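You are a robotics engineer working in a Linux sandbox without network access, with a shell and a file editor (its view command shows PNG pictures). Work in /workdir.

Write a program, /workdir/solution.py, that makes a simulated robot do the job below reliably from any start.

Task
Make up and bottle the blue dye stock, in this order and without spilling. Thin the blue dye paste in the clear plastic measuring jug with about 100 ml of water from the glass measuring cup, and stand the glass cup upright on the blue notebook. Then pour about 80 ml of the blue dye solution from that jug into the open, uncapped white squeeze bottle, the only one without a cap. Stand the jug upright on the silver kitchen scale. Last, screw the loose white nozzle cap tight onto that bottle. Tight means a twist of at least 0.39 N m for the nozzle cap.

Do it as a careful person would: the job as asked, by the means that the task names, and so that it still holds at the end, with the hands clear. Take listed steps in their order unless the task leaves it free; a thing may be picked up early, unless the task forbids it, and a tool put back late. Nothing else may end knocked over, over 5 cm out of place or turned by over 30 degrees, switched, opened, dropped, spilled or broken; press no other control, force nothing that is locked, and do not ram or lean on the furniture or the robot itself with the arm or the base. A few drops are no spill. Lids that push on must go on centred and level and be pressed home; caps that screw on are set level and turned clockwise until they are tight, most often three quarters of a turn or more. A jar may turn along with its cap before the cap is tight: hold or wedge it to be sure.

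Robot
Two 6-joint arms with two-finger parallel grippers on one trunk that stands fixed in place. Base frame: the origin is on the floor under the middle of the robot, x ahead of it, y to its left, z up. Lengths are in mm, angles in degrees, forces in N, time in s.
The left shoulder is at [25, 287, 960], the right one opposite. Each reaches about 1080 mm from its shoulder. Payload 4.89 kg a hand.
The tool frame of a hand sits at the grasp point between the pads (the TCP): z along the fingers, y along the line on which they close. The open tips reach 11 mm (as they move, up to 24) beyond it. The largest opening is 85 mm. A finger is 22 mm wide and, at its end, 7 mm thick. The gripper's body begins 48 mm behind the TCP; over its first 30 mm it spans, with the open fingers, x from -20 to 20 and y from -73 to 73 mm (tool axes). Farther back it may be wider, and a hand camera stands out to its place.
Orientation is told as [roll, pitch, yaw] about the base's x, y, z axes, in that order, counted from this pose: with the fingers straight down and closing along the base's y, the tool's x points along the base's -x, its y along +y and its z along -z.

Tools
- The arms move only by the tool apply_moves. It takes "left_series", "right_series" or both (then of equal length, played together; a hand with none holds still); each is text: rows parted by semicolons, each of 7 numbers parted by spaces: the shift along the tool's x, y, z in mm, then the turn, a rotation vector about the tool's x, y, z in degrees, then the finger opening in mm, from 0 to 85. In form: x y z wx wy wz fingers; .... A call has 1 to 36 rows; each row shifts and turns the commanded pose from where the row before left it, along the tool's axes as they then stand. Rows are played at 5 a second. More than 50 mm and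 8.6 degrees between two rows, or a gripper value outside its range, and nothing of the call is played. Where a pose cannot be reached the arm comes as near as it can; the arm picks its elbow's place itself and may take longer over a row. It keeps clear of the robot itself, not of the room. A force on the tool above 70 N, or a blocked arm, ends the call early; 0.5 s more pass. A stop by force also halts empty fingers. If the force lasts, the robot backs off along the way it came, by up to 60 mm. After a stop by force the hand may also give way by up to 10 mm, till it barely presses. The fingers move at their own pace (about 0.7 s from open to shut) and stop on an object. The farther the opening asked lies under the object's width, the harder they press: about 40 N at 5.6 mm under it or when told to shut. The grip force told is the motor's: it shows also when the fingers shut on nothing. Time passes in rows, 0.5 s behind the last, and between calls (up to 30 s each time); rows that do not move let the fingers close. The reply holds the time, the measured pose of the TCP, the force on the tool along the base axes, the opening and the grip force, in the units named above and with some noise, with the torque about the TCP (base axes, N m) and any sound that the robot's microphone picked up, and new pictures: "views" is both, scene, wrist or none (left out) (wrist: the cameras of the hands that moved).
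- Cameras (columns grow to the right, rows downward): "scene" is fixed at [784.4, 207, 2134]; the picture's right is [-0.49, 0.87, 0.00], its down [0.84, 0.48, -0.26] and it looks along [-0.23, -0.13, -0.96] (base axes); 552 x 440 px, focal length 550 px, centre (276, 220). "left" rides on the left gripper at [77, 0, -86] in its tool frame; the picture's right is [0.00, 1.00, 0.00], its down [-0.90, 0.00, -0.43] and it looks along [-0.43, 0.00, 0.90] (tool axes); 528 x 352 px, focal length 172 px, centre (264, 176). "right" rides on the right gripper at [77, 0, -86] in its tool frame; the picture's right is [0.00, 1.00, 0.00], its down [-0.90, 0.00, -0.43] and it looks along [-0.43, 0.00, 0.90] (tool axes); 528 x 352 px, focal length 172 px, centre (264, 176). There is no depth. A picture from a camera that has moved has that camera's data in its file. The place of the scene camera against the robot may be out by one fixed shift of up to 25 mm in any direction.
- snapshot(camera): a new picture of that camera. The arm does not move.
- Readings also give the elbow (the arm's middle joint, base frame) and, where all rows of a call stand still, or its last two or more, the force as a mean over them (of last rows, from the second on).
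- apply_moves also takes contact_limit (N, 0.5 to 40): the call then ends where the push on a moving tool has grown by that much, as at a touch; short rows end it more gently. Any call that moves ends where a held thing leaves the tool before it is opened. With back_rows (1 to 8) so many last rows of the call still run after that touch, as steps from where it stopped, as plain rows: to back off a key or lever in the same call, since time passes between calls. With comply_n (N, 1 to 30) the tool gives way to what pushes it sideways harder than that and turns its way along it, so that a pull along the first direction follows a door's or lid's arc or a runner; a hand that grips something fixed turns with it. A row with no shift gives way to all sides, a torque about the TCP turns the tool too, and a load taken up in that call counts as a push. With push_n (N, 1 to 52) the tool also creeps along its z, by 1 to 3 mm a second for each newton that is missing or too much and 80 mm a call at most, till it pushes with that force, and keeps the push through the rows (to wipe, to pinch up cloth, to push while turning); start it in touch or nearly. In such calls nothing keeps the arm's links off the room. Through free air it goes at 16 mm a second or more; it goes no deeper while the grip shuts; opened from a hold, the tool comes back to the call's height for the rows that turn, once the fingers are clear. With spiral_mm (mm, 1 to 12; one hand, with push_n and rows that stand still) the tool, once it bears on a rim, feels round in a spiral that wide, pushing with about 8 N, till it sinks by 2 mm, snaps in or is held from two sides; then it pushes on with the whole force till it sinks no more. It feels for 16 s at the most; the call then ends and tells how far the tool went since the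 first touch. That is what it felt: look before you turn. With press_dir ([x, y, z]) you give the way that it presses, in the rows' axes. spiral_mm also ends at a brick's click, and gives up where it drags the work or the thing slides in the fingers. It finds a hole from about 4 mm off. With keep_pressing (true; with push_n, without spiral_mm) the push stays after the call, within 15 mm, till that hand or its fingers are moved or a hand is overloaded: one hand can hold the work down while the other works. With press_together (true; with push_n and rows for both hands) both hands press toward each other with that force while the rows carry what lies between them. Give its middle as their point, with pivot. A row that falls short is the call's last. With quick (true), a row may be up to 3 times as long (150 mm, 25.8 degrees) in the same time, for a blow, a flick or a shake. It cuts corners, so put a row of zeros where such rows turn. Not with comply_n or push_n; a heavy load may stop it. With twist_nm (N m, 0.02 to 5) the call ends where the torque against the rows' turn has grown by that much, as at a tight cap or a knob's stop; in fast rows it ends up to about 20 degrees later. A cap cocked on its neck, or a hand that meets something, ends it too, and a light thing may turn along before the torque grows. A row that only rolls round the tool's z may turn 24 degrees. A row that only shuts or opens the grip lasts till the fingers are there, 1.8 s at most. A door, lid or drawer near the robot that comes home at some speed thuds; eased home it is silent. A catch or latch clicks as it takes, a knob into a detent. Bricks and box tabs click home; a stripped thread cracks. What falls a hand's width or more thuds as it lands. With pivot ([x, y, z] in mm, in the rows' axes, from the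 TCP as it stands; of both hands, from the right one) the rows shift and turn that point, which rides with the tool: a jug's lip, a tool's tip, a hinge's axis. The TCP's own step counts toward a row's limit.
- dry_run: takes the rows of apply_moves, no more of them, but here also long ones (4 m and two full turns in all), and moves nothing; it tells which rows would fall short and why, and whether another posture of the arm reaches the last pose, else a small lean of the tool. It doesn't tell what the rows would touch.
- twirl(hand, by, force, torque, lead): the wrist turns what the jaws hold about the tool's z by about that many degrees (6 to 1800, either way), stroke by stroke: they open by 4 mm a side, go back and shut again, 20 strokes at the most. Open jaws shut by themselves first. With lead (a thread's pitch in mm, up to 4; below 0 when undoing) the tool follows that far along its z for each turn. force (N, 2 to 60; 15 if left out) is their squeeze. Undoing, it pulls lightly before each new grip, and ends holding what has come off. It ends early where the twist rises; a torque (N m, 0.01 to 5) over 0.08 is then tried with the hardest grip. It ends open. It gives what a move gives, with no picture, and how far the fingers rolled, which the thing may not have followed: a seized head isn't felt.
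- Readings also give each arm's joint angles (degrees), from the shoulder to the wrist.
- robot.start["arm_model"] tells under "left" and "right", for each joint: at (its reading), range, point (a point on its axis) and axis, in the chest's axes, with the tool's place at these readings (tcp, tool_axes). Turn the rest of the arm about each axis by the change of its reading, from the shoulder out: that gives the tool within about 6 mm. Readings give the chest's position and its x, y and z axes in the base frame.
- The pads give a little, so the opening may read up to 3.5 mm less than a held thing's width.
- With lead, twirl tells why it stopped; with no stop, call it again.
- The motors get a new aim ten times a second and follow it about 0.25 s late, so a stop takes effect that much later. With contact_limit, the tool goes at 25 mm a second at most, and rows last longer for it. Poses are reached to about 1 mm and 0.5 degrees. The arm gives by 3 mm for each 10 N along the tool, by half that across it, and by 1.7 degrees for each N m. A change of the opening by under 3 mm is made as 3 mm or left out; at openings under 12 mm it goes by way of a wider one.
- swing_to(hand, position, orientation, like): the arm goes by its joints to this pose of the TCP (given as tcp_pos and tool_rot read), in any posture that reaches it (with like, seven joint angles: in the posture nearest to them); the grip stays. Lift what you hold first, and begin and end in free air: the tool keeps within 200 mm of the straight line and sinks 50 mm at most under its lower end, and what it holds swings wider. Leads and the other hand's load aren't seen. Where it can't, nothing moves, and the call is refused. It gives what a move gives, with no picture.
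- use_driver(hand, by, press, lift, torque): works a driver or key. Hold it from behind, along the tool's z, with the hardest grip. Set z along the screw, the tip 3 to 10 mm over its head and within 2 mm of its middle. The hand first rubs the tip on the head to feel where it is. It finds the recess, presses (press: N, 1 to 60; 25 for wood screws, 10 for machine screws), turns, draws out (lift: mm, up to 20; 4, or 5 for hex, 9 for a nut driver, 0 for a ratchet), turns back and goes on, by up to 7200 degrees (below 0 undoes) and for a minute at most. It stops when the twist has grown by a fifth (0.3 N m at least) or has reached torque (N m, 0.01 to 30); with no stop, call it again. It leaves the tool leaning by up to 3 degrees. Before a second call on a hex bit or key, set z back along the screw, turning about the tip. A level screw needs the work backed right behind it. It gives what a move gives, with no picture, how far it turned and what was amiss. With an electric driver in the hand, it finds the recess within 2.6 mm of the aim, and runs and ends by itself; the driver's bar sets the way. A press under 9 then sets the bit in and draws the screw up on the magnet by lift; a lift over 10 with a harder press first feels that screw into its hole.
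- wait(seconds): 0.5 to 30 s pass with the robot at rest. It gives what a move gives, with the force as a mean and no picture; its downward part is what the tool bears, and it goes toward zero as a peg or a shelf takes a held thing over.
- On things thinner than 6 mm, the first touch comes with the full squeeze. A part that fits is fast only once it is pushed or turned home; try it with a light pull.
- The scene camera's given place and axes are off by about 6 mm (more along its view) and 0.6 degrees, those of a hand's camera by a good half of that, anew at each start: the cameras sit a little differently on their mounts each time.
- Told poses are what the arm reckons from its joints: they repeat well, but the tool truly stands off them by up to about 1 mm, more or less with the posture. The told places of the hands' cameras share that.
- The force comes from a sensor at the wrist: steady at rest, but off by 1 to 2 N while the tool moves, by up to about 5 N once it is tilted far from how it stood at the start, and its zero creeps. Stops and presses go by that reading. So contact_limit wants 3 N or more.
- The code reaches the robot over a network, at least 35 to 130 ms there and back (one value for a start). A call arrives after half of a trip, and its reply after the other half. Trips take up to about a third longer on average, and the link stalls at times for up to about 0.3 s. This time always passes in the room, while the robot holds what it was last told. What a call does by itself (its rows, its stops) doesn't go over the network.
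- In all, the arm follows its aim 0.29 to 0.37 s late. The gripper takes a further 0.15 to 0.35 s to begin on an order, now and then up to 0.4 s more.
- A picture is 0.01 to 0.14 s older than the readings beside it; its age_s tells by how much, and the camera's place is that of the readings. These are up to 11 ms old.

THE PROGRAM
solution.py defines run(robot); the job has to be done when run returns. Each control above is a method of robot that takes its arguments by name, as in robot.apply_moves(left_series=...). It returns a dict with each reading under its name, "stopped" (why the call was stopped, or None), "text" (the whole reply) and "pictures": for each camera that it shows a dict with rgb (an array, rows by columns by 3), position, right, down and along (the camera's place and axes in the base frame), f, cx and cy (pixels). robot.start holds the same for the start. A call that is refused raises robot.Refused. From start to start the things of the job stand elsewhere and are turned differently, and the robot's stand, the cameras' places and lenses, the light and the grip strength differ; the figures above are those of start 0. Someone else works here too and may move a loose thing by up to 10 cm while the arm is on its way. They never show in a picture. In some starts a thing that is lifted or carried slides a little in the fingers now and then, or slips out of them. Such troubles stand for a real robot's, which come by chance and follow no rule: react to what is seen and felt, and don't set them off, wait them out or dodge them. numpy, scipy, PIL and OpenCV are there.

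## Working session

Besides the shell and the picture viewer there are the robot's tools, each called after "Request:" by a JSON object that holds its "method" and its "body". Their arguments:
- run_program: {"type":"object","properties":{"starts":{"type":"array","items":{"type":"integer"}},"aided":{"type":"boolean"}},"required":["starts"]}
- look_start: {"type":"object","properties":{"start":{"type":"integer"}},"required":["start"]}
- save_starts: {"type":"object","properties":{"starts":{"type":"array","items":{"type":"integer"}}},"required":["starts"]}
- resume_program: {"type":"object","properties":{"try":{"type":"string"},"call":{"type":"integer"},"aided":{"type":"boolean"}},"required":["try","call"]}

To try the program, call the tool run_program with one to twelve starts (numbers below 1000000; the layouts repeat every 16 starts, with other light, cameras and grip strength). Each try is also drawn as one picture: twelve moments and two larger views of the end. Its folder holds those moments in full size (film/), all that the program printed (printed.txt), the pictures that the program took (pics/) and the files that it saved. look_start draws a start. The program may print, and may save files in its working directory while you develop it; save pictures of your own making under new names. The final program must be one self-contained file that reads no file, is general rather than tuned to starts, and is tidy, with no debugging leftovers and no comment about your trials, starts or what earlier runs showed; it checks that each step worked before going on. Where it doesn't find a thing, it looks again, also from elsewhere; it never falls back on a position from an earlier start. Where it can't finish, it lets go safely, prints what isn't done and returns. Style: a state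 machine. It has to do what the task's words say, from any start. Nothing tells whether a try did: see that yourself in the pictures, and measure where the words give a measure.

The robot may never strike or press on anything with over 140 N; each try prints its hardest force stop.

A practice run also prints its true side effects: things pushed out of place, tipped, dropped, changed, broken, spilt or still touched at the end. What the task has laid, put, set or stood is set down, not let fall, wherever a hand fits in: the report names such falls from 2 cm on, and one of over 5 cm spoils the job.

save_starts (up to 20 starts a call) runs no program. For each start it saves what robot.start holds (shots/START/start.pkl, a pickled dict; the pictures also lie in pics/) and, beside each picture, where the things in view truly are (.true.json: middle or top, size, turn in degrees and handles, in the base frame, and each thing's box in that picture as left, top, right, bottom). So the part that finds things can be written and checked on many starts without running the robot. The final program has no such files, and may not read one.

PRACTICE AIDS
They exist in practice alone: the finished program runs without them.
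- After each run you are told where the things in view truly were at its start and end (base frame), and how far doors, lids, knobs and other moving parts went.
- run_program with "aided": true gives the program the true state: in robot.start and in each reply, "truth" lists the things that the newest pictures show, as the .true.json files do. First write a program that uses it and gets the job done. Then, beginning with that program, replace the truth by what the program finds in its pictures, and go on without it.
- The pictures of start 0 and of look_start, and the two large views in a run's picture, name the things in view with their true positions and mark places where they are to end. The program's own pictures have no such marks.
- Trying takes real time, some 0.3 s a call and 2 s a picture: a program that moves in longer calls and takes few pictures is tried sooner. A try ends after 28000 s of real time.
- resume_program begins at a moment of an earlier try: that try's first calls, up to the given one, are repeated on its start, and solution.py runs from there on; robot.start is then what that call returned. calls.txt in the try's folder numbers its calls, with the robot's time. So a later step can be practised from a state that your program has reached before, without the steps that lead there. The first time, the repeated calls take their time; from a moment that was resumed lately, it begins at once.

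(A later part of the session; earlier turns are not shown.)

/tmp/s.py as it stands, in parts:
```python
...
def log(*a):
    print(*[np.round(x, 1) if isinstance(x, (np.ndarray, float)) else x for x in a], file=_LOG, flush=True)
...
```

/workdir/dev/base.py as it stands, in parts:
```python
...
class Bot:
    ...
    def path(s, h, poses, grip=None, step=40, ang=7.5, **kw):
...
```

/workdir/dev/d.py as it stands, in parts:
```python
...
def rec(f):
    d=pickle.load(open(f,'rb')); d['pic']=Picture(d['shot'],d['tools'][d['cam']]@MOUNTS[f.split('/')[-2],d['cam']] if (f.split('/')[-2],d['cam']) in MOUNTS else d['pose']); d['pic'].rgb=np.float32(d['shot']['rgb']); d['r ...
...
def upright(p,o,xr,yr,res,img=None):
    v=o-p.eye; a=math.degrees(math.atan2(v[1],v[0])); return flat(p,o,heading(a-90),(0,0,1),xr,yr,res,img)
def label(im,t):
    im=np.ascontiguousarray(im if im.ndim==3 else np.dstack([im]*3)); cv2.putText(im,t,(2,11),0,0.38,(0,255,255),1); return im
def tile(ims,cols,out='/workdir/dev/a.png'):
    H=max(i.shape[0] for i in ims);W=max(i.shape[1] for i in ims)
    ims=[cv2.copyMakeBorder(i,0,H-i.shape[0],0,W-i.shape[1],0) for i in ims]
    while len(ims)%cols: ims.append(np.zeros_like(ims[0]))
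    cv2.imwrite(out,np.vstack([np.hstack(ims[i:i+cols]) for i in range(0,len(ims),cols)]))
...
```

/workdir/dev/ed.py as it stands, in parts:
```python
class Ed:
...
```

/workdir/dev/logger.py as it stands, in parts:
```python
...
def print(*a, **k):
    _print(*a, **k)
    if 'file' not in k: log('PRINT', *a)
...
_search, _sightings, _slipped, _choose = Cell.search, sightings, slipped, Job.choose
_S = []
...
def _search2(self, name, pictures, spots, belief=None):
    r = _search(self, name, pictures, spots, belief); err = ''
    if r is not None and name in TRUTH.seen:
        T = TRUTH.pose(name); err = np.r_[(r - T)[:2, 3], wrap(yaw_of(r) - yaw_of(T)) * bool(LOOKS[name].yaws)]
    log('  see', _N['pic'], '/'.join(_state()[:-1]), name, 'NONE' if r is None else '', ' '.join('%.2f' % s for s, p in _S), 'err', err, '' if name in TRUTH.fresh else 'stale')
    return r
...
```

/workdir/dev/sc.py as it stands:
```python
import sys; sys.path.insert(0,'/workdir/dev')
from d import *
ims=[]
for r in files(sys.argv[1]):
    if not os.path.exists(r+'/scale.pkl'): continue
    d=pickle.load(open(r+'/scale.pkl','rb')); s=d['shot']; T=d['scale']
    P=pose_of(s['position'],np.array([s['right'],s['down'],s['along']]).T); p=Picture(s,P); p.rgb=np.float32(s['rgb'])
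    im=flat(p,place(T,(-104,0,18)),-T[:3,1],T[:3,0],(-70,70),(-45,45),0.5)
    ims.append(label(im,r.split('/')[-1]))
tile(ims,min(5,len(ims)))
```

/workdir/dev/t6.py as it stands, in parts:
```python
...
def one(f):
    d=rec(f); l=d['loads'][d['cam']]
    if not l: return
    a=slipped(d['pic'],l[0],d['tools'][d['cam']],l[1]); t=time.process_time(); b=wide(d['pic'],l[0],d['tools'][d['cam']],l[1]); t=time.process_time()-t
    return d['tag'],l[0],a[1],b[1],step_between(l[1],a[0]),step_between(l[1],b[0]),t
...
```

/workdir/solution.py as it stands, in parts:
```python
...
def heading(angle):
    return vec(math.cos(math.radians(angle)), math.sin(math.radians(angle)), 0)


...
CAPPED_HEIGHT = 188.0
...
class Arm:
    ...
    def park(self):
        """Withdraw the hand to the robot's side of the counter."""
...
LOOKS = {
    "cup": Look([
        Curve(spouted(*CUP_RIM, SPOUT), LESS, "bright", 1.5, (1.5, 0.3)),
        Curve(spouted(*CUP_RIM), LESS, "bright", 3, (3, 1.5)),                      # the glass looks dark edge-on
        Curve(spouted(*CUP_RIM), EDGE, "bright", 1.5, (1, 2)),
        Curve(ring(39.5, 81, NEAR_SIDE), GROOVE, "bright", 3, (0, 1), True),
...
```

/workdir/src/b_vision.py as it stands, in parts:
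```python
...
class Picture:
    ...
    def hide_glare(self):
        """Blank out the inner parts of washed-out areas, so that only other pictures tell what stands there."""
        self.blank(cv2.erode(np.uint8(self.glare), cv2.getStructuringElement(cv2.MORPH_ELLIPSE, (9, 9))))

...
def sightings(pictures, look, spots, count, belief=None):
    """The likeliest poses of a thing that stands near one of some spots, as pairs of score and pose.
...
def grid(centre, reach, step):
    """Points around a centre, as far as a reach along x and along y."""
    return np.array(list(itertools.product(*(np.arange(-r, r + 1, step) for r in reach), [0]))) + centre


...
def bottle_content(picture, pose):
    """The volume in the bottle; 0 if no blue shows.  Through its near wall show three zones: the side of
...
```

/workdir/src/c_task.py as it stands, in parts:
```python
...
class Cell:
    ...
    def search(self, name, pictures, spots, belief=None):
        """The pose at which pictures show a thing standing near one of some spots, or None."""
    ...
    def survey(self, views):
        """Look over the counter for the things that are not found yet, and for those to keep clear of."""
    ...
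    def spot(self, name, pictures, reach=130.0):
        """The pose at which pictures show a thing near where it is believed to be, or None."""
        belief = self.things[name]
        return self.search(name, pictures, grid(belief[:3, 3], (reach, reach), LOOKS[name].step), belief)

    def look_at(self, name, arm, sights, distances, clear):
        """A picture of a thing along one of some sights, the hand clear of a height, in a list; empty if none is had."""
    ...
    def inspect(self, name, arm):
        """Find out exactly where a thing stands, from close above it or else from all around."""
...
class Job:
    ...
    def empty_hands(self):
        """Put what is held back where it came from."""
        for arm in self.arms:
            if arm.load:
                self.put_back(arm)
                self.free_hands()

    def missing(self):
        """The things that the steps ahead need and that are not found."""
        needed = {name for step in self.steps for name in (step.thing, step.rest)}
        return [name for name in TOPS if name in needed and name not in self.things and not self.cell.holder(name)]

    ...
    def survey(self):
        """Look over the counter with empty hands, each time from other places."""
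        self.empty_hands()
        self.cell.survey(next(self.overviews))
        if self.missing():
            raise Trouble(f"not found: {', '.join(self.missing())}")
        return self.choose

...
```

View /workdir/dev/a.png

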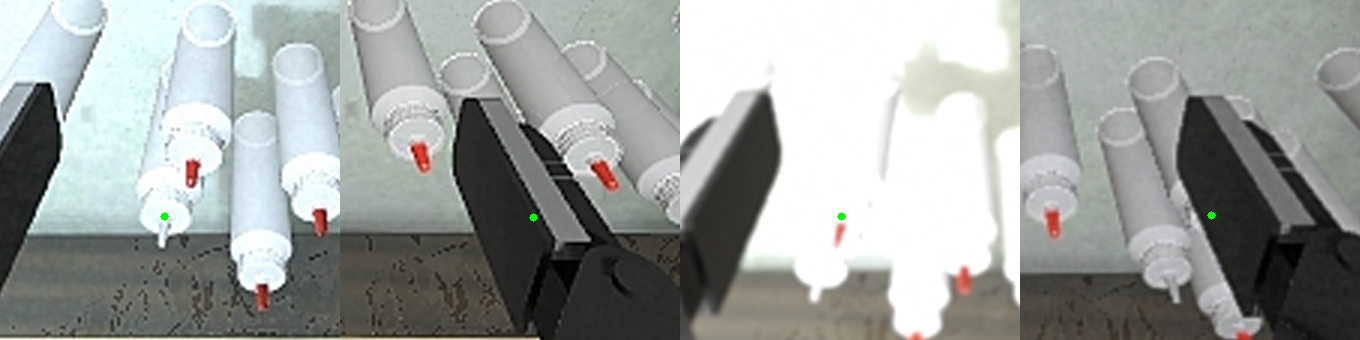

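```bash
cd /workdir && export OMP_NUM_THREADS=1 OPENBLAS_NUM_THREADS=1 && python3 - <<'E'
import sys; sys.path.insert(0,'/workdir/dev')
from ed import Ed
with Ed('src/c_task.py') as e:
    e('''    def search(self, name, pictures, spots, belief=None):
        """The pose at which pictures show a thing standing near one of some spots, or None."""''',
'''    def search(self, name, pictures, spots, belief=None, margin=0.0):
        """The pose at which pictures show a thing standing near one of some spots, or None."""''')
    e('if score > LOOKS[name].least]','if score > LOOKS[name].least + margin]')
    e('def spot(self, name, pictures, reach=130.0):','def spot(self, name, pictures, reach=130.0, margin=0.0):')
    e('LOOKS[name].step), belief)','LOOKS[name].step), belief, margin)')
    e('''"""A picture of a thing along one of some sights, the hand clear of a height, in a list; empty if none is had."""''',
      '''"""One picture of a thing along one of some sights, or none if the hand cannot get there above a height."""''')
    e('''        for picture in pictures if len(pictures) > 2 else ():
            picture.hide_glare()
        return self.spot(name, pictures, 180)
''','''        if len(pictures) < 3:
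            return self.spot(name, pictures, 180)
        for picture in pictures:
            picture.hide_glare()
        return self.spot(name, pictures, 180, margin=0.07)
''')
    e('''            belief = self.things[name]
            pose = self.spot(name, self.look_at(name, arm, [(0, 90)], (130, 165, 200, 240, 290), CAPPED_HEIGHT - 60))
            if pose is None:
''','''            pictures = self.look_at(name, arm, [(0, 90)], (130, 165, 200, 240, 290), CAPPED_HEIGHT - 60)
            belief, pose = self.things[name], self.spot(name, pictures)
            if pictures and pose is None:
''')
    e('''        self.empty_hands()
        self.cell.survey(next(self.overviews))
''','''        self.empty_hands()
        sought = self.missing()
        self.cell.survey(next(self.overviews))
        if "bottle" in sought and "bottle" in self.things:      # from afar a capped bottle looks much the same
            arm = self.by_nearness("bottle")[0]
            self.cell.inspect("bottle", arm)
            arm.park()
''')
    e('''        near, far = self.arms if self.things[step.thing][1, 3] > 0 else self.arms[::-1]
''','''        near, far = self.by_nearness(step.thing)
''')
    e('''        self.turner = self.arms[int(self.things["bottle"][1, 3] < 0)]
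        holder, toward = self.turner.other, heading(150 if self.turner.hand == "left" else -150)
''','''        self.turner, holder = self.by_nearness("bottle")
        toward = heading(150 if self.turner.hand == "left" else -150)
''')
    e('''    def can_turn(self, arm, bottle):''','''    def by_nearness(self, name):
        """The arm on a thing's side of the counter, and the other one."""
        return self.arms if self.things[name][1, 3] > 0 else self.arms[::-1]

    def can_turn(self, arm, bottle):''')
with Ed('dev/logger.py') as e:
    e('''def _search2(self, name, pictures, spots, belief=None):
    r = _search(self, name, pictures, spots, belief)''','''def _search2(self, name, pictures, spots, belief=None, margin=0.0):
    _S[:] = []; r = _search(self, name, pictures, spots, belief, margin)''')
with Ed('dev/fake.py') as e:
    e("Cell.spot=lambda self,name,arm,reach=0: self.things[name];","Cell.spot=lambda self,name,pictures,reach=0,margin=0: None if not pictures or (os.environ.get('BLIND') and name in os.environ['BLIND'] and not reach and sys._getframe(1).f_code.co_name=='inspect') else (reach and print('<%s %d>'%(name,len(pictures)),end=''),self.things[name])[1];")
E
./build.sh logger && awk 'length>120' src/*.py; python3 -m pyflakes solution.py 2>/dev/null | head; time python3 dev/fake.py 'range(0,16,3)' | cut -c1-220;  time BLIND='bottle cap jug cup' python3 dev/fake.py 'range(1,16,3)' | cut -c1-330
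```

```text
1749 solution.py
0 None None None rows 1243 calls 123 cpu 13.3 [ l cup 12][ r jug 0][ l cap 65]done
3 None None None rows 1237 calls 119 cpu 13.4 [ l cup 12][ r jug 6][ l cap 81]done
6 None None None rows 1248 calls 129 cpu 19.2 [ l cup 2][ r jug 6][ l cap 33]done
9 None None None rows 1112 calls 117 cpu 13.1 [ l cup 8][ r jug 0][ l cap 9]done
12 None None None rows 1243 calls 117 cpu 15.9 [ l cup 4][ r jug 6][ l cap 114]done
15 None None None rows 1125 calls 116 cpu 13.4 [ l cup 8][ r jug 0][ l cap 30]done
1 None None None rows 1847 calls 162 cpu 18.5 <bottle 4><cup 4>[ l cup 8]<jug 4><cup 4><jug 4>[ r jug 6]<bottle 4><jug 4><cap 4>[ l cap 21]<bottle 4><bottle 4>done
4 None None None rows 1924 calls 168 cpu 16.6 <bottle 4><cup 4>[ l cup 8]<jug 4><cup 4><jug 4>[ r jug 6]<bottle 4><jug 4><cap 3>[ l cap 8]<bottle 4><bottle 4>done
7 None None None rows 1896 calls 162 cpu 21.5 <bottle 4><cup 4>[ l cup 8]<jug 4><cup 4><jug 4>[ r jug 6]<bottle 4><jug 4><cap 3>[ l cap 69]<bottle 4><bottle 4>done
10 None None None rows 1799 calls 160 cpu 17.0 <bottle 4><cup 4>[ l cup 8]<jug 4><cup 4><jug 4>[ r jug 6]<bottle 4><jug 4><cap 4>[ l cap 23]<bottle 4><bottle 4>done
13 None None None rows 1823 calls 163 cpu 15.9 <bottle 4><cup 4>[ l cup 8]<jug 4><cup 4><jug 4>[ r jug 6]<bottle 4><jug 4><cap 3>[ l cap 2]<bottle 4><bottle 4>done
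real	1m29.141s
user	1m28.212s
sys	0m0.878s

real	1m30.595s
user	1m29.645s
sys	0m0.869s
```

Request:
{"method": "run_program", "body": {"starts": [3092,3014,2000,3056,3038,3088]}}

```text
start 3092: the program ran to its end; ended at 630 s after 294 calls; force stops 0; side effects: none; picture: runs/040_start3092/film.png
truly, at the start (base frame, mm): glass measuring cup middle [698.0, 277.0, 943.0], turned 104.0 degrees; plastic measuring jug middle [615.0, -111.0, 956.0], turned -149.0 degrees; notebook middle [680.0, 430.0, 906.0], turned -90.0 degrees; squeeze bottle middle [749.0, 115.0, 981.0], turned -25.0 degrees; kitchen scale pan top [698.0, -410.0, 918.0], turned -90.0 degrees; blue-handled spoon middle [612.0, 105.0, 906.0], turned 73.0 degrees; ringed tablespoon measure middle [648.0, -56.0, 905.0], turned 166.0 degrees
truly, at the end (base frame, mm): glass measuring cup middle [672.0, 415.0, 956.0], turned 44.0 degrees; plastic measuring jug middle [701.0, -423.0, 974.0], turned 104.0 degrees; notebook middle [680.0, 430.0, 906.0], turned -90.0 degrees; squeeze bottle middle [749.0, 115.0, 981.0], turned -24.0 degrees; kitchen scale pan top [698.0, -410.0, 918.0], turned -90.0 degrees; kitchen scale tare button middle [594.0, -465.0, 919.0], slid to -0.0 (shut 0.0, open 2.0); kitchen scale middle [680.0, -410.0, 909.0], turned -90.0 degrees
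truly, parts that move: upper box flap turns from -30 (shut) to 168 (open) degrees: 0 at the start, 0 to 0 on the way, 0 at the end; kitchen scale tare button slides from 0 (shut) to 2 (open) mm: -0 at the start, -0 to -0 on the way, -0 at the end; eighth-teaspoon measure turns from -70 (shut) to 70 (open) degrees: -0 at the start, -0 to -0 on the way, -0 at the end; spoon ring turns from -40 (shut) to 40 (open) degrees: -0 at the start, -0.1 to -0 on the way, -0.1 at the end; near side box flap turns from -178 (shut) to 20 (open) degrees: 0 at the start, 0 to 0 on the way, 0 at the end; far side box flap turns from -20 (shut) to 185 (open) degrees: -0 at the start, -0 to -0 on the way, -0 at the end; propping box flap turns from -200 (shut) to 0 (open) degrees: 0 at the start, 0 to 0 on the way, 0 at the end; dial turns from 0 (shut) to 355 (open) degrees: 0 at the start, 0 to 0 on the way, 0 at the end
pour: the bottle is not where it was seen
done

start 3014: the program ran to its end; ended at 595 s after 271 calls; force stops 0; side effects: none; picture: runs/040_start3014/film.png
truly, at the start (base frame, mm): glass measuring cup middle [781.0, 231.0, 943.0], turned -11.0 degrees; plastic measuring jug middle [665.0, -61.0, 956.0], turned -149.0 degrees; notebook middle [726.0, 422.0, 906.0], turned 60.0 degrees; squeeze bottle middle [790.0, 142.0, 981.0], turned 85.0 degrees; kitchen scale pan top [748.0, -360.0, 918.0], turned -90.0 degrees
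truly, at the end (base frame, mm): glass measuring cup middle [729.0, 417.0, 956.0], turned 106.0 degrees; plastic measuring jug middle [758.0, -374.0, 974.0], turned 134.0 degrees; notebook middle [726.0, 422.0, 906.0], turned 60.0 degrees; squeeze bottle middle [791.0, 141.0, 981.0], turned 84.0 degrees
truly, parts that move: upper box flap turns from -30 (shut) to 168 (open) degrees: 0 at the start, 0 to 0 on the way, 0 at the end; near side box flap turns from -178 (shut) to 20 (open) degrees: 0 at the start, 0 to 0 on the way, 0 at the end; eighth-teaspoon measure turns from -70 (shut) to 70 (open) degrees: -0 at the start, -0 to -0 on the way, -0 at the end; kitchen scale tare button slides from 0 (shut) to 2 (open) mm: -0 at the start, -0 to -0 on the way, -0 at the end; spoon ring turns from -40 (shut) to 40 (open) degrees: -0 at the start, -0.1 to -0 on the way, -0.1 at the end; far side box flap turns from -20 (shut) to 185 (open) degrees: -0 at the start, -0 to -0 on the way, -0 at the end; propping box flap turns from -200 (shut) to 0 (open) degrees: 0 at the start, 0 to 0 on the way, 0 at the end; dial turns from 0 (shut) to 355 (open) degrees: 0 at the start, 0 to 0 on the way, 0 at the end
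fetch: the jug is not where it was seen
done

start 2000: the program ran to its end; ended at 576 s after 262 calls; force stops 0; side effects: none; picture: runs/040_start2000/film.png
truly, at the start (base frame, mm): glass measuring cup middle [675.0, 285.0, 943.0], turned -177.0 degrees; plastic measuring jug middle [565.0, -61.0, 956.0], turned -149.0 degrees; notebook middle [606.0, 467.0, 906.0], turned 51.0 degrees; squeeze bottle middle [718.0, 93.0, 981.0], turned -86.0 degrees; kitchen scale pan top [648.0, -360.0, 918.0], turned -90.0 degrees; ringed tablespoon measure middle [598.0, -6.0, 905.0], turned 166.0 degrees
truly, at the end (base frame, mm): glass measuring cup middle [598.0, 459.0, 956.0], turned 34.0 degrees; plastic measuring jug middle [657.0, -365.0, 974.0], turned 150.0 degrees; notebook middle [606.0, 467.0, 906.0], turned 51.0 degrees; squeeze bottle middle [718.0, 93.0, 981.0], turned -85.0 degrees; kitchen scale pan top [648.0, -360.0, 918.0], turned -90.0 degrees; kitchen scale tare button middle [544.0, -415.0, 919.0], slid to -0.0 (shut 0.0, open 2.0); kitchen scale middle [630.0, -360.0, 909.0], turned -90.0 degrees; blue-handled spoon middle [562.0, 155.0, 906.0], turned 73.0 degrees
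truly, parts that move: upper box flap turns from -30 (shut) to 168 (open) degrees: 0 at the start, 0 to 0 on the way, 0 at the end; near side box flap turns from -178 (shut) to 20 (open) degrees: 0 at the start, 0 to 0 on the way, 0 at the end; kitchen scale tare button slides from 0 (shut) to 2 (open) mm: -0 at the start, -0 to -0 on the way, -0 at the end; dial turns from 0 (shut) to 355 (open) degrees: 0 at the start, 0 to 0 on the way, 0 at the end; spoon ring turns from -40 (shut) to 40 (open) degrees: -0 at the start, -0.1 to -0 on the way, -0.1 at the end; eighth-teaspoon measure turns from -70 (shut) to 70 (open) degrees: -0 at the start, -0 to -0 on the way, -0 at the end; propping box flap turns from -200 (shut) to 0 (open) degrees: 0 at the start, 0 to 0 on the way, 0 at the end; far side box flap turns from -20 (shut) to 185 (open) degrees: -0 at the start, -0 to -0 on the way, -0 at the end
done

start 3056: the program ran to its end; ended at 511 s after 236 calls; force stops 0; side effects: none; picture: runs/040_start3056/film.png
truly, at the start (base frame, mm): glass measuring cup middle [675.0, 285.0, 943.0], turned -177.0 degrees; plastic measuring jug middle [565.0, -61.0, 956.0], turned -149.0 degrees; notebook middle [606.0, 467.0, 906.0], turned 51.0 degrees; squeeze bottle middle [718.0, 93.0, 981.0], turned -86.0 degrees; kitchen scale pan top [648.0, -360.0, 918.0], turned -90.0 degrees; blue-handled spoon middle [562.0, 155.0, 906.0], turned 73.0 degrees; ringed tablespoon measure middle [598.0, -6.0, 905.0], turned 166.0 degrees
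truly, at the end (base frame, mm): glass measuring cup middle [597.0, 467.0, 956.0], turned 15.0 degrees; plastic measuring jug middle [663.0, -368.0, 974.0], turned 151.0 degrees; notebook middle [606.0, 467.0, 906.0], turned 51.0 degrees; squeeze bottle middle [718.0, 93.0, 981.0], turned -86.0 degrees; kitchen scale pan top [648.0, -360.0, 918.0], turned -90.0 degrees; kitchen scale tare button middle [544.0, -415.0, 919.0], slid to -0.0 (shut 0.0, open 2.0); kitchen scale middle [630.0, -360.0, 909.0], turned -90.0 degrees; blue-handled spoon middle [562.0, 155.0, 906.0], turned 73.0 degrees
truly, parts that move: upper box flap turns from -30 (shut) to 168 (open) degrees: 0 at the start, 0 to 0 on the way, 0 at the end; near side box flap turns from -178 (shut) to 20 (open) degrees: 0 at the start, 0 to 0 on the way, 0 at the end; kitchen scale tare button slides from 0 (shut) to 2 (open) mm: -0 at the start, -0 to -0 on the way, -0 at the end; dial turns from 0 (shut) to 355 (open) degrees: 0 at the start, 0 to 0 on the way, 0 at the end; spoon ring turns from -40 (shut) to 40 (open) degrees: -0 at the start, -0.1 to -0 on the way, -0.1 at the end; eighth-teaspoon measure turns from -70 (shut) to 70 (open) degrees: -0 at the start, -0 to -0 on the way, -0 at the end; far side box flap turns from -20 (shut) to 185 (open) degrees: -0 at the start, -0 to -0 on the way, -0 at the end; propping box flap turns from -200 (shut) to 0 (open) degrees: 0 at the start, 0 to 0 on the way, 0 at the end
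done

start 3038: the program ran to its end; ended at 619 s after 279 calls; force stops 0; side effects: none; picture: runs/040_start3038/film.png
truly, at the start (base frame, mm): glass measuring cup middle [650.0, 283.0, 943.0], turned 22.0 degrees; plastic measuring jug middle [565.0, -111.0, 956.0], turned -149.0 degrees; notebook middle [606.0, 464.0, 906.0], turned -68.0 degrees; squeeze bottle middle [728.0, 50.0, 981.0], turned 77.0 degrees; kitchen scale pan top [648.0, -410.0, 918.0], turned -90.0 degrees; ringed tablespoon measure middle [598.0, -56.0, 905.0], turned 166.0 degrees; blue-handled spoon middle [562.0, 105.0, 906.0], turned 73.0 degrees
truly, at the end (base frame, mm): glass measuring cup middle [599.0, 447.0, 956.0], turned 46.0 degrees; plastic measuring jug middle [664.0, -418.0, 974.0], turned 150.0 degrees; notebook middle [606.0, 464.0, 906.0], turned -68.0 degrees; squeeze bottle middle [728.0, 49.0, 981.0], turned 76.0 degrees; kitchen scale pan top [648.0, -410.0, 918.0], turned -90.0 degrees; kitchen scale tare button middle [544.0, -465.0, 919.0], slid to -0.0 (shut 0.0, open 2.0); kitchen scale middle [630.0, -410.0, 909.0], turned -90.0 degrees
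truly, parts that move: upper box flap turns from -30 (shut) to 168 (open) degrees: 0 at the start, 0 to 0 on the way, 0 at the end; near side box flap turns from -178 (shut) to 20 (open) degrees: 0 at the start, 0 to 0 on the way, 0 at the end; spoon ring turns from -40 (shut) to 40 (open) degrees: -0 at the start, -0.1 to -0 on the way, -0.1 at the end; kitchen scale tare button slides from 0 (shut) to 2 (open) mm: -0 at the start, -0 to -0 on the way, -0 at the end; eighth-teaspoon measure turns from -70 (shut) to 70 (open) degrees: -0 at the start, -0 to -0 on the way, -0 at the end; far side box flap turns from -20 (shut) to 185 (open) degrees: -0 at the start, -0 to -0 on the way, -0 at the end; dial turns from 0 (shut) to 355 (open) degrees: 0 at the start, 0 to 0 on the way, 0 at the end
fetch: the cup slipped out of the left hand
fetch: the cap is not found
done

start 3088: the program ran to its end; ended at 533 s after 252 calls; force stops 0; side effects: none; picture: runs/040_start3088/film.png
truly, at the start (base frame, mm): glass measuring cup middle [675.0, 285.0, 943.0], turned -177.0 degrees; plastic measuring jug middle [565.0, -61.0, 956.0], turned -149.0 degrees; notebook middle [606.0, 467.0, 906.0], turned 51.0 degrees; squeeze bottle middle [718.0, 93.0, 981.0], turned -86.0 degrees; kitchen scale pan top [648.0, -360.0, 918.0], turned -90.0 degrees
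truly, at the end (base frame, mm): glass measuring cup middle [597.0, 471.0, 956.0], turned -1.0 degrees; plastic measuring jug middle [663.0, -367.0, 974.0], turned 165.0 degrees; notebook middle [606.0, 467.0, 906.0], turned 51.0 degrees; squeeze bottle middle [719.0, 92.0, 981.0], turned -86.0 degrees; kitchen scale pan top [648.0, -360.0, 918.0], turned -90.0 degrees; kitchen scale tare button middle [544.0, -415.0, 919.0], slid to -0.0 (shut 0.0, open 2.0); kitchen scale middle [630.0, -360.0, 909.0], turned -90.0 degrees; blue-handled spoon middle [562.0, 155.0, 906.0], turned 73.0 degrees
truly, parts that move: upper box flap turns from -30 (shut) to 168 (open) degrees: 0 at the start, 0 to 0 on the way, 0 at the end; near side box flap turns from -178 (shut) to 20 (open) degrees: 0 at the start, 0 to 0 on the way, 0 at the end; kitchen scale tare button slides from 0 (shut) to 2 (open) mm: -0 at the start, -0 to -0 on the way, -0 at the end; dial turns from 0 (shut) to 355 (open) degrees: 0 at the start, 0 to 0 on the way, 0 at the end; spoon ring turns from -40 (shut) to 40 (open) degrees: -0 at the start, -0.1 to -0 on the way, -0.1 at the end; eighth-teaspoon measure turns from -70 (shut) to 70 (open) degrees: -0 at the start, -0 to -0 on the way, -0 at the end; propping box flap turns from -200 (shut) to 0 (open) degrees: 0 at the start, 0 to 0 on the way, 0 at the end; far side box flap turns from -20 (shut) to 185 (open) degrees: -0 at the start, -0 to -0 on the way, -0 at the end
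done
```

```bash
cd /workdir && export OMP_NUM_THREADS=1 OPENBLAS_NUM_THREADS=1 && python3 dev/sc.py '040*'; for r in runs/040*; do echo "## $r"; grep -E "see .*(bottle|cap) |PRINT|gauge.*cap|call .*(left the|sound|thud)" $r/log.txt | sed 's/ err.*//; s/  */ /g; s/survey\/survey/survey/; s/\/spot//; s/ gauge [0-9]* cap \(0...\).*/g\1/' | tr '\n' ';' | cut -c1-1900; echo; done
```

```text
## runs/040_start2000
 see 6 survey bottle 0.59 0.38 0.26 0.25; see 6 survey cap 0.55 0.28 0.27 0.26; see 7 survey/inspect bottle 0.52 0.13; see 44 pour/inspect bottle NONE 0.21 0.20; see 48 pour/inspect/look_around bottle 0.45 0.22; see 49 pour/confirm bottle 0.56 0.33; see 53 pour/confirm bottle 0.50 0.32; see 78 fetch/inspect cap NONE 0.30 0.17; see 82 fetch/inspect/look_around cap 0.39 0.17; see 83 fetch/take/confirm cap 0.30 0.15;g0.50; see 85 seat_cap/inspect bottle 0.47 0.47;g0.55; see 87 seat_cap/hold_bottle/confirm bottle 0.50 0.39; see 88 seat_cap/inspect bottle 0.56 0.54;g0.61;g0.62;g0.62;g0.61;g0.59;PRINT done;

## runs/040_start3014
 see 6 survey bottle 0.46 0.26 0.23 0.22; see 6 survey cap 0.36 0.34 0.32 0.28; see 7 survey/inspect bottle 0.51 0.13;PRINT fetch: the jug is not where it was seen; see 54 pour/inspect bottle 0.42 0.16; see 55 pour/confirm bottle 0.58 0.40; see 59 pour/confirm bottle 0.45 0.30; see 82 fetch/inspect cap 0.65 0.17; see 83 fetch/take/confirm cap 0.62 0.29;g0.63; see 85 seat_cap/inspect bottle 0.38 0.26;g0.72; see 87 seat_cap/hold_bottle/confirm bottle 0.46 0.31; see 88 seat_cap/inspect bottle 0.58 0.20;g0.70;g0.73;g0.74;g0.71;g0.73;PRINT done;

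## runs/040_start3038
 see 6 survey bottle 0.46 0.41 0.25 0.24; see 6 survey cap 0.35 0.34 0.33 0.32; see 7 survey/inspect bottle 0.52 0.13; call 26 fetch/take/move/follow/play stopped in row 10 (left hand): the held thing left the tool; the commanded pose is now the measured one [] [] [ 659.6 289.2 1013.8] [ 359.7 -399.2 1198.4];PRINT fetch: the cup slipped out of the left hand; see 48 pour/inspect bottle 0.52 0.16; see 49 pour/confirm bottle 0.54 0.33; see 53 pour/confirm bottle 0.54 0.32; see 76 fetch/inspect cap NONE 0.25 0.18; see 80 fetch/inspect/look_around cap NONE 0.19 0.17;PRINT fetch: the cap is not found; see 86 survey cap 0.48 0.39 0.30 0.28; see 87 fetch/inspect cap 0.60 0.23; see 88 fetch/take/confirm cap 0.50 0.31;g0.59; see 90 seat_cap/inspect bottle 0.50 0.33;g0.62; see 92 seat_cap/hold_bottle/confirm bottle 0.43 0.37; see 93 seat_cap/inspect bottle 0.63 0.36;g0.52;g0.62;g0.57;g0.54;g0.57;PRINT done;

## runs/040_start3056
 see 6 survey bottle 0.54 0.29 0.26 0.25; see 6 survey cap 0.53 0.36 0.29 0.28; see 7 survey/inspect bottle 0.56 0.12; see 44 pour/inspect bottle 0.41 0.09; see 45 pour/confirm bottle 0.53 0.32; see 49 pour/confirm bottle 0.49 0.29; see 72 fetch/inspect cap 0.46 0.13; see 73 fetch/take/confirm cap 0.43 0.20;g0.60; see 75 seat_cap/inspect bottle 0.70 0.34;g0.53; see 77 seat_cap/hold_bottle/confirm bottle 0.48 0.44; see 78 seat_cap/inspect bottle 0.68 0.53;g0.50;g0.58;g0.54;g0.57;g0.57;PRINT done;

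## runs/040_start3088
 see 6 survey bottle 0.57 0.31 0.27 0.26; see 6 survey cap 0.51 0.31 0.29 0.27; see 7 survey/inspect bottle 0.56 0.12; see 46 pour/inspect bottle NONE 0.12 0.11; see 50 pour/inspect/look_around bottle 0.46 0.24; see 51 pour/confirm bottle 0.54 0.33; see 55 pour/confirm bottle 0.45 0.25; see 80 fetch/inspect cap 0.40 0.12; see 81 fetch/take/confirm cap 0.51 0.18;g0.56; see 83 seat_cap/inspect bottle 0.62 0.39;g0.67; see 85 seat_cap/hold_bottle/confirm bottle 0.47 0.45; see 86 seat_cap/inspect bottle 0.63 0.19;g0.63;g0.66;g0.62;g0.67;g0.65;PRINT done;

## runs/040_start3092
 see 6 survey bottle 0.47 0.39 0.33 0.29; see 6 survey cap 0.52 0.37 0.24 0.24; see 7 survey/inspect bottle NONE 0.17 0.13; see 11 survey/inspect/look_around bottle 0.43 0.38; see 50 pour/inspect bottle NONE 0.02 -0.02; see 54 pour/inspect/look_around bottle 0.48 0.25; see 55 pour/confirm bottle 0.34 0.19; see 59 pour/confirm bottle NONE 0.19 0.10;PRINT pour: the bottle is not where it was seen; see 61 pour/inspect bottle NONE 0.05 0.03; see 65 pour/inspect/look_around bottle 0.45 0.33; see 66 pour/confirm bottle 0.33 0.22; see 70 pour/confirm bottle 0.48 0.32; see 95 fetch/inspect cap NONE 0.11 0.04; see 98 fetch/inspect/look_around cap 0.61 0.29; see 99 fetch/take/confirm cap 0.36 0.18;g0.36; see 101 seat_cap/inspect bottle 0.41 0.10;g0.32; see 103 seat_cap/hold_bottle/confirm bottle 0.46 0.34; see 104 seat_cap/inspect bottle 0.57 0.20;g0.36;g0.35;g0.37;g0.24;g0.22;PRINT done;
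```

View /workdir/dev/a.png

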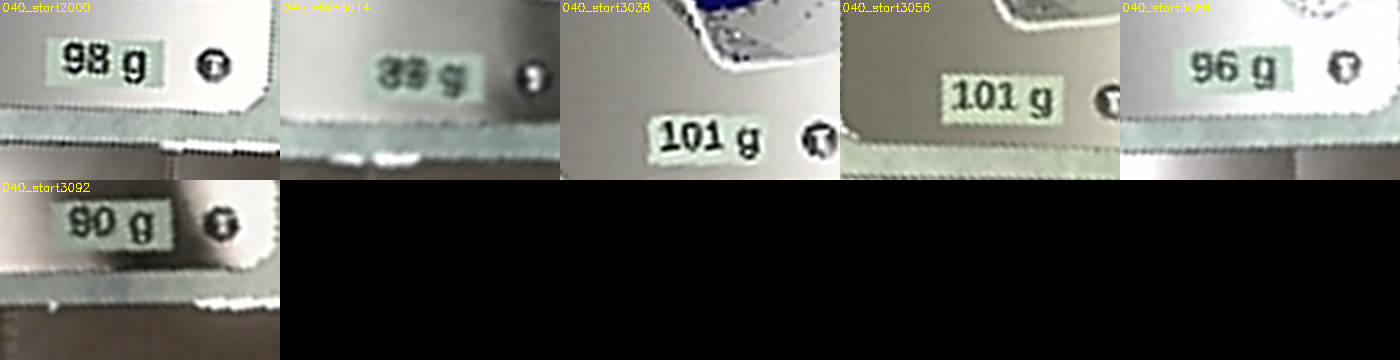

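```bash
cd /workdir && export OMP_NUM_THREADS=1 OPENBLAS_NUM_THREADS=1 && cat > dev/p14.py <<'E'
import sys; sys.path.insert(0,'/workdir/dev')
from d import *
ims=[]
for R in sorted(glob.glob('/workdir/runs/'+sys.argv[1])):
    L=[l.split() for l in open(R+'/log.txt') if l.startswith('  pour') or l.startswith('  base')]
    last={l[1]:l for l in L if l[0]=='pour'}; base=[l[1] for l in L if l[0]=='base']
    f=sorted(glob.glob(R+'/*hold_bottle-confirm*.pkl'))[-1]; d=rec(f); p=d['pic']; B=sightings([p],LOOKS['bottle'],grid(d['things']['bottle'][:3,3],(6,6),3),1)[0][1]
    g=[rec(x) for x in sorted(glob.glob(R+'/*_pour.pkl'))][-1]
    J=[rec(x) for x in sorted(glob.glob(R+'/*_pour.pkl')) if rec(x)['loads']['left'] and rec(x)['loads']['left'][0]=='cup'][-1]
    print(R[-4:],'base',base,'water seen/poured',last['jug'][5],last['jug'][7],'dye',last['bottle'][5],last['bottle'][7],'other camera %.1f'%bottle_content(p,d['things']['bottle']),'watcher eye',g['pic'].eye-g['things']['bottle'][:3,3])
    if R[-4:] in sys.argv[2]:
      for x in (g,d): 
        im=upright(x['pic'],x['things']['bottle'][:3,3],(-45,45),(-30,120),0.4); ims.append(label(im,R[-4:]+x['cam']))
      ims.append(label(upright(J['pic'],J['things']['jug'][:3,3],(-60,60),(-45,105),0.4),'jug'))
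tile(ims,6)
E
python3 dev/p14.py '040*' '3014 3092'
```

```text
2000 base ['34.6', '0.0'] water seen/poured 98.4 98.1 dye 79.8 80.2 other camera 0.0 watcher eye [-141.   169.3  155. ]
3014 base ['29.8', '0.0'] water seen/poured 97.8 98.6 dye 79.8 79.0 other camera 0.0 watcher eye [  2.5 229.4 153.7]
3038 base ['28.5', '0.0'] water seen/poured 99.0 100.0 dye 82.6 80.8 other camera 0.0 watcher eye [-144.   173.7  153.7]
3056 base ['28.5', '0.0'] water seen/poured 107.2 101.0 dye 77.9 78.2 other camera 0.0 watcher eye [-138.9  164.5  153.7]
3088 base ['28.5', '0.0'] water seen/poured 104.4 101.8 dye 83.5 81.1 other camera 0.0 watcher eye [-139.1  163.5  150.2]
3092 base ['24.9', '0.0'] water seen/poured 99.9 99.7 dye 79.8 80.2 other camera 0.0 watcher eye [ 34.1 213.2 155.5]
```

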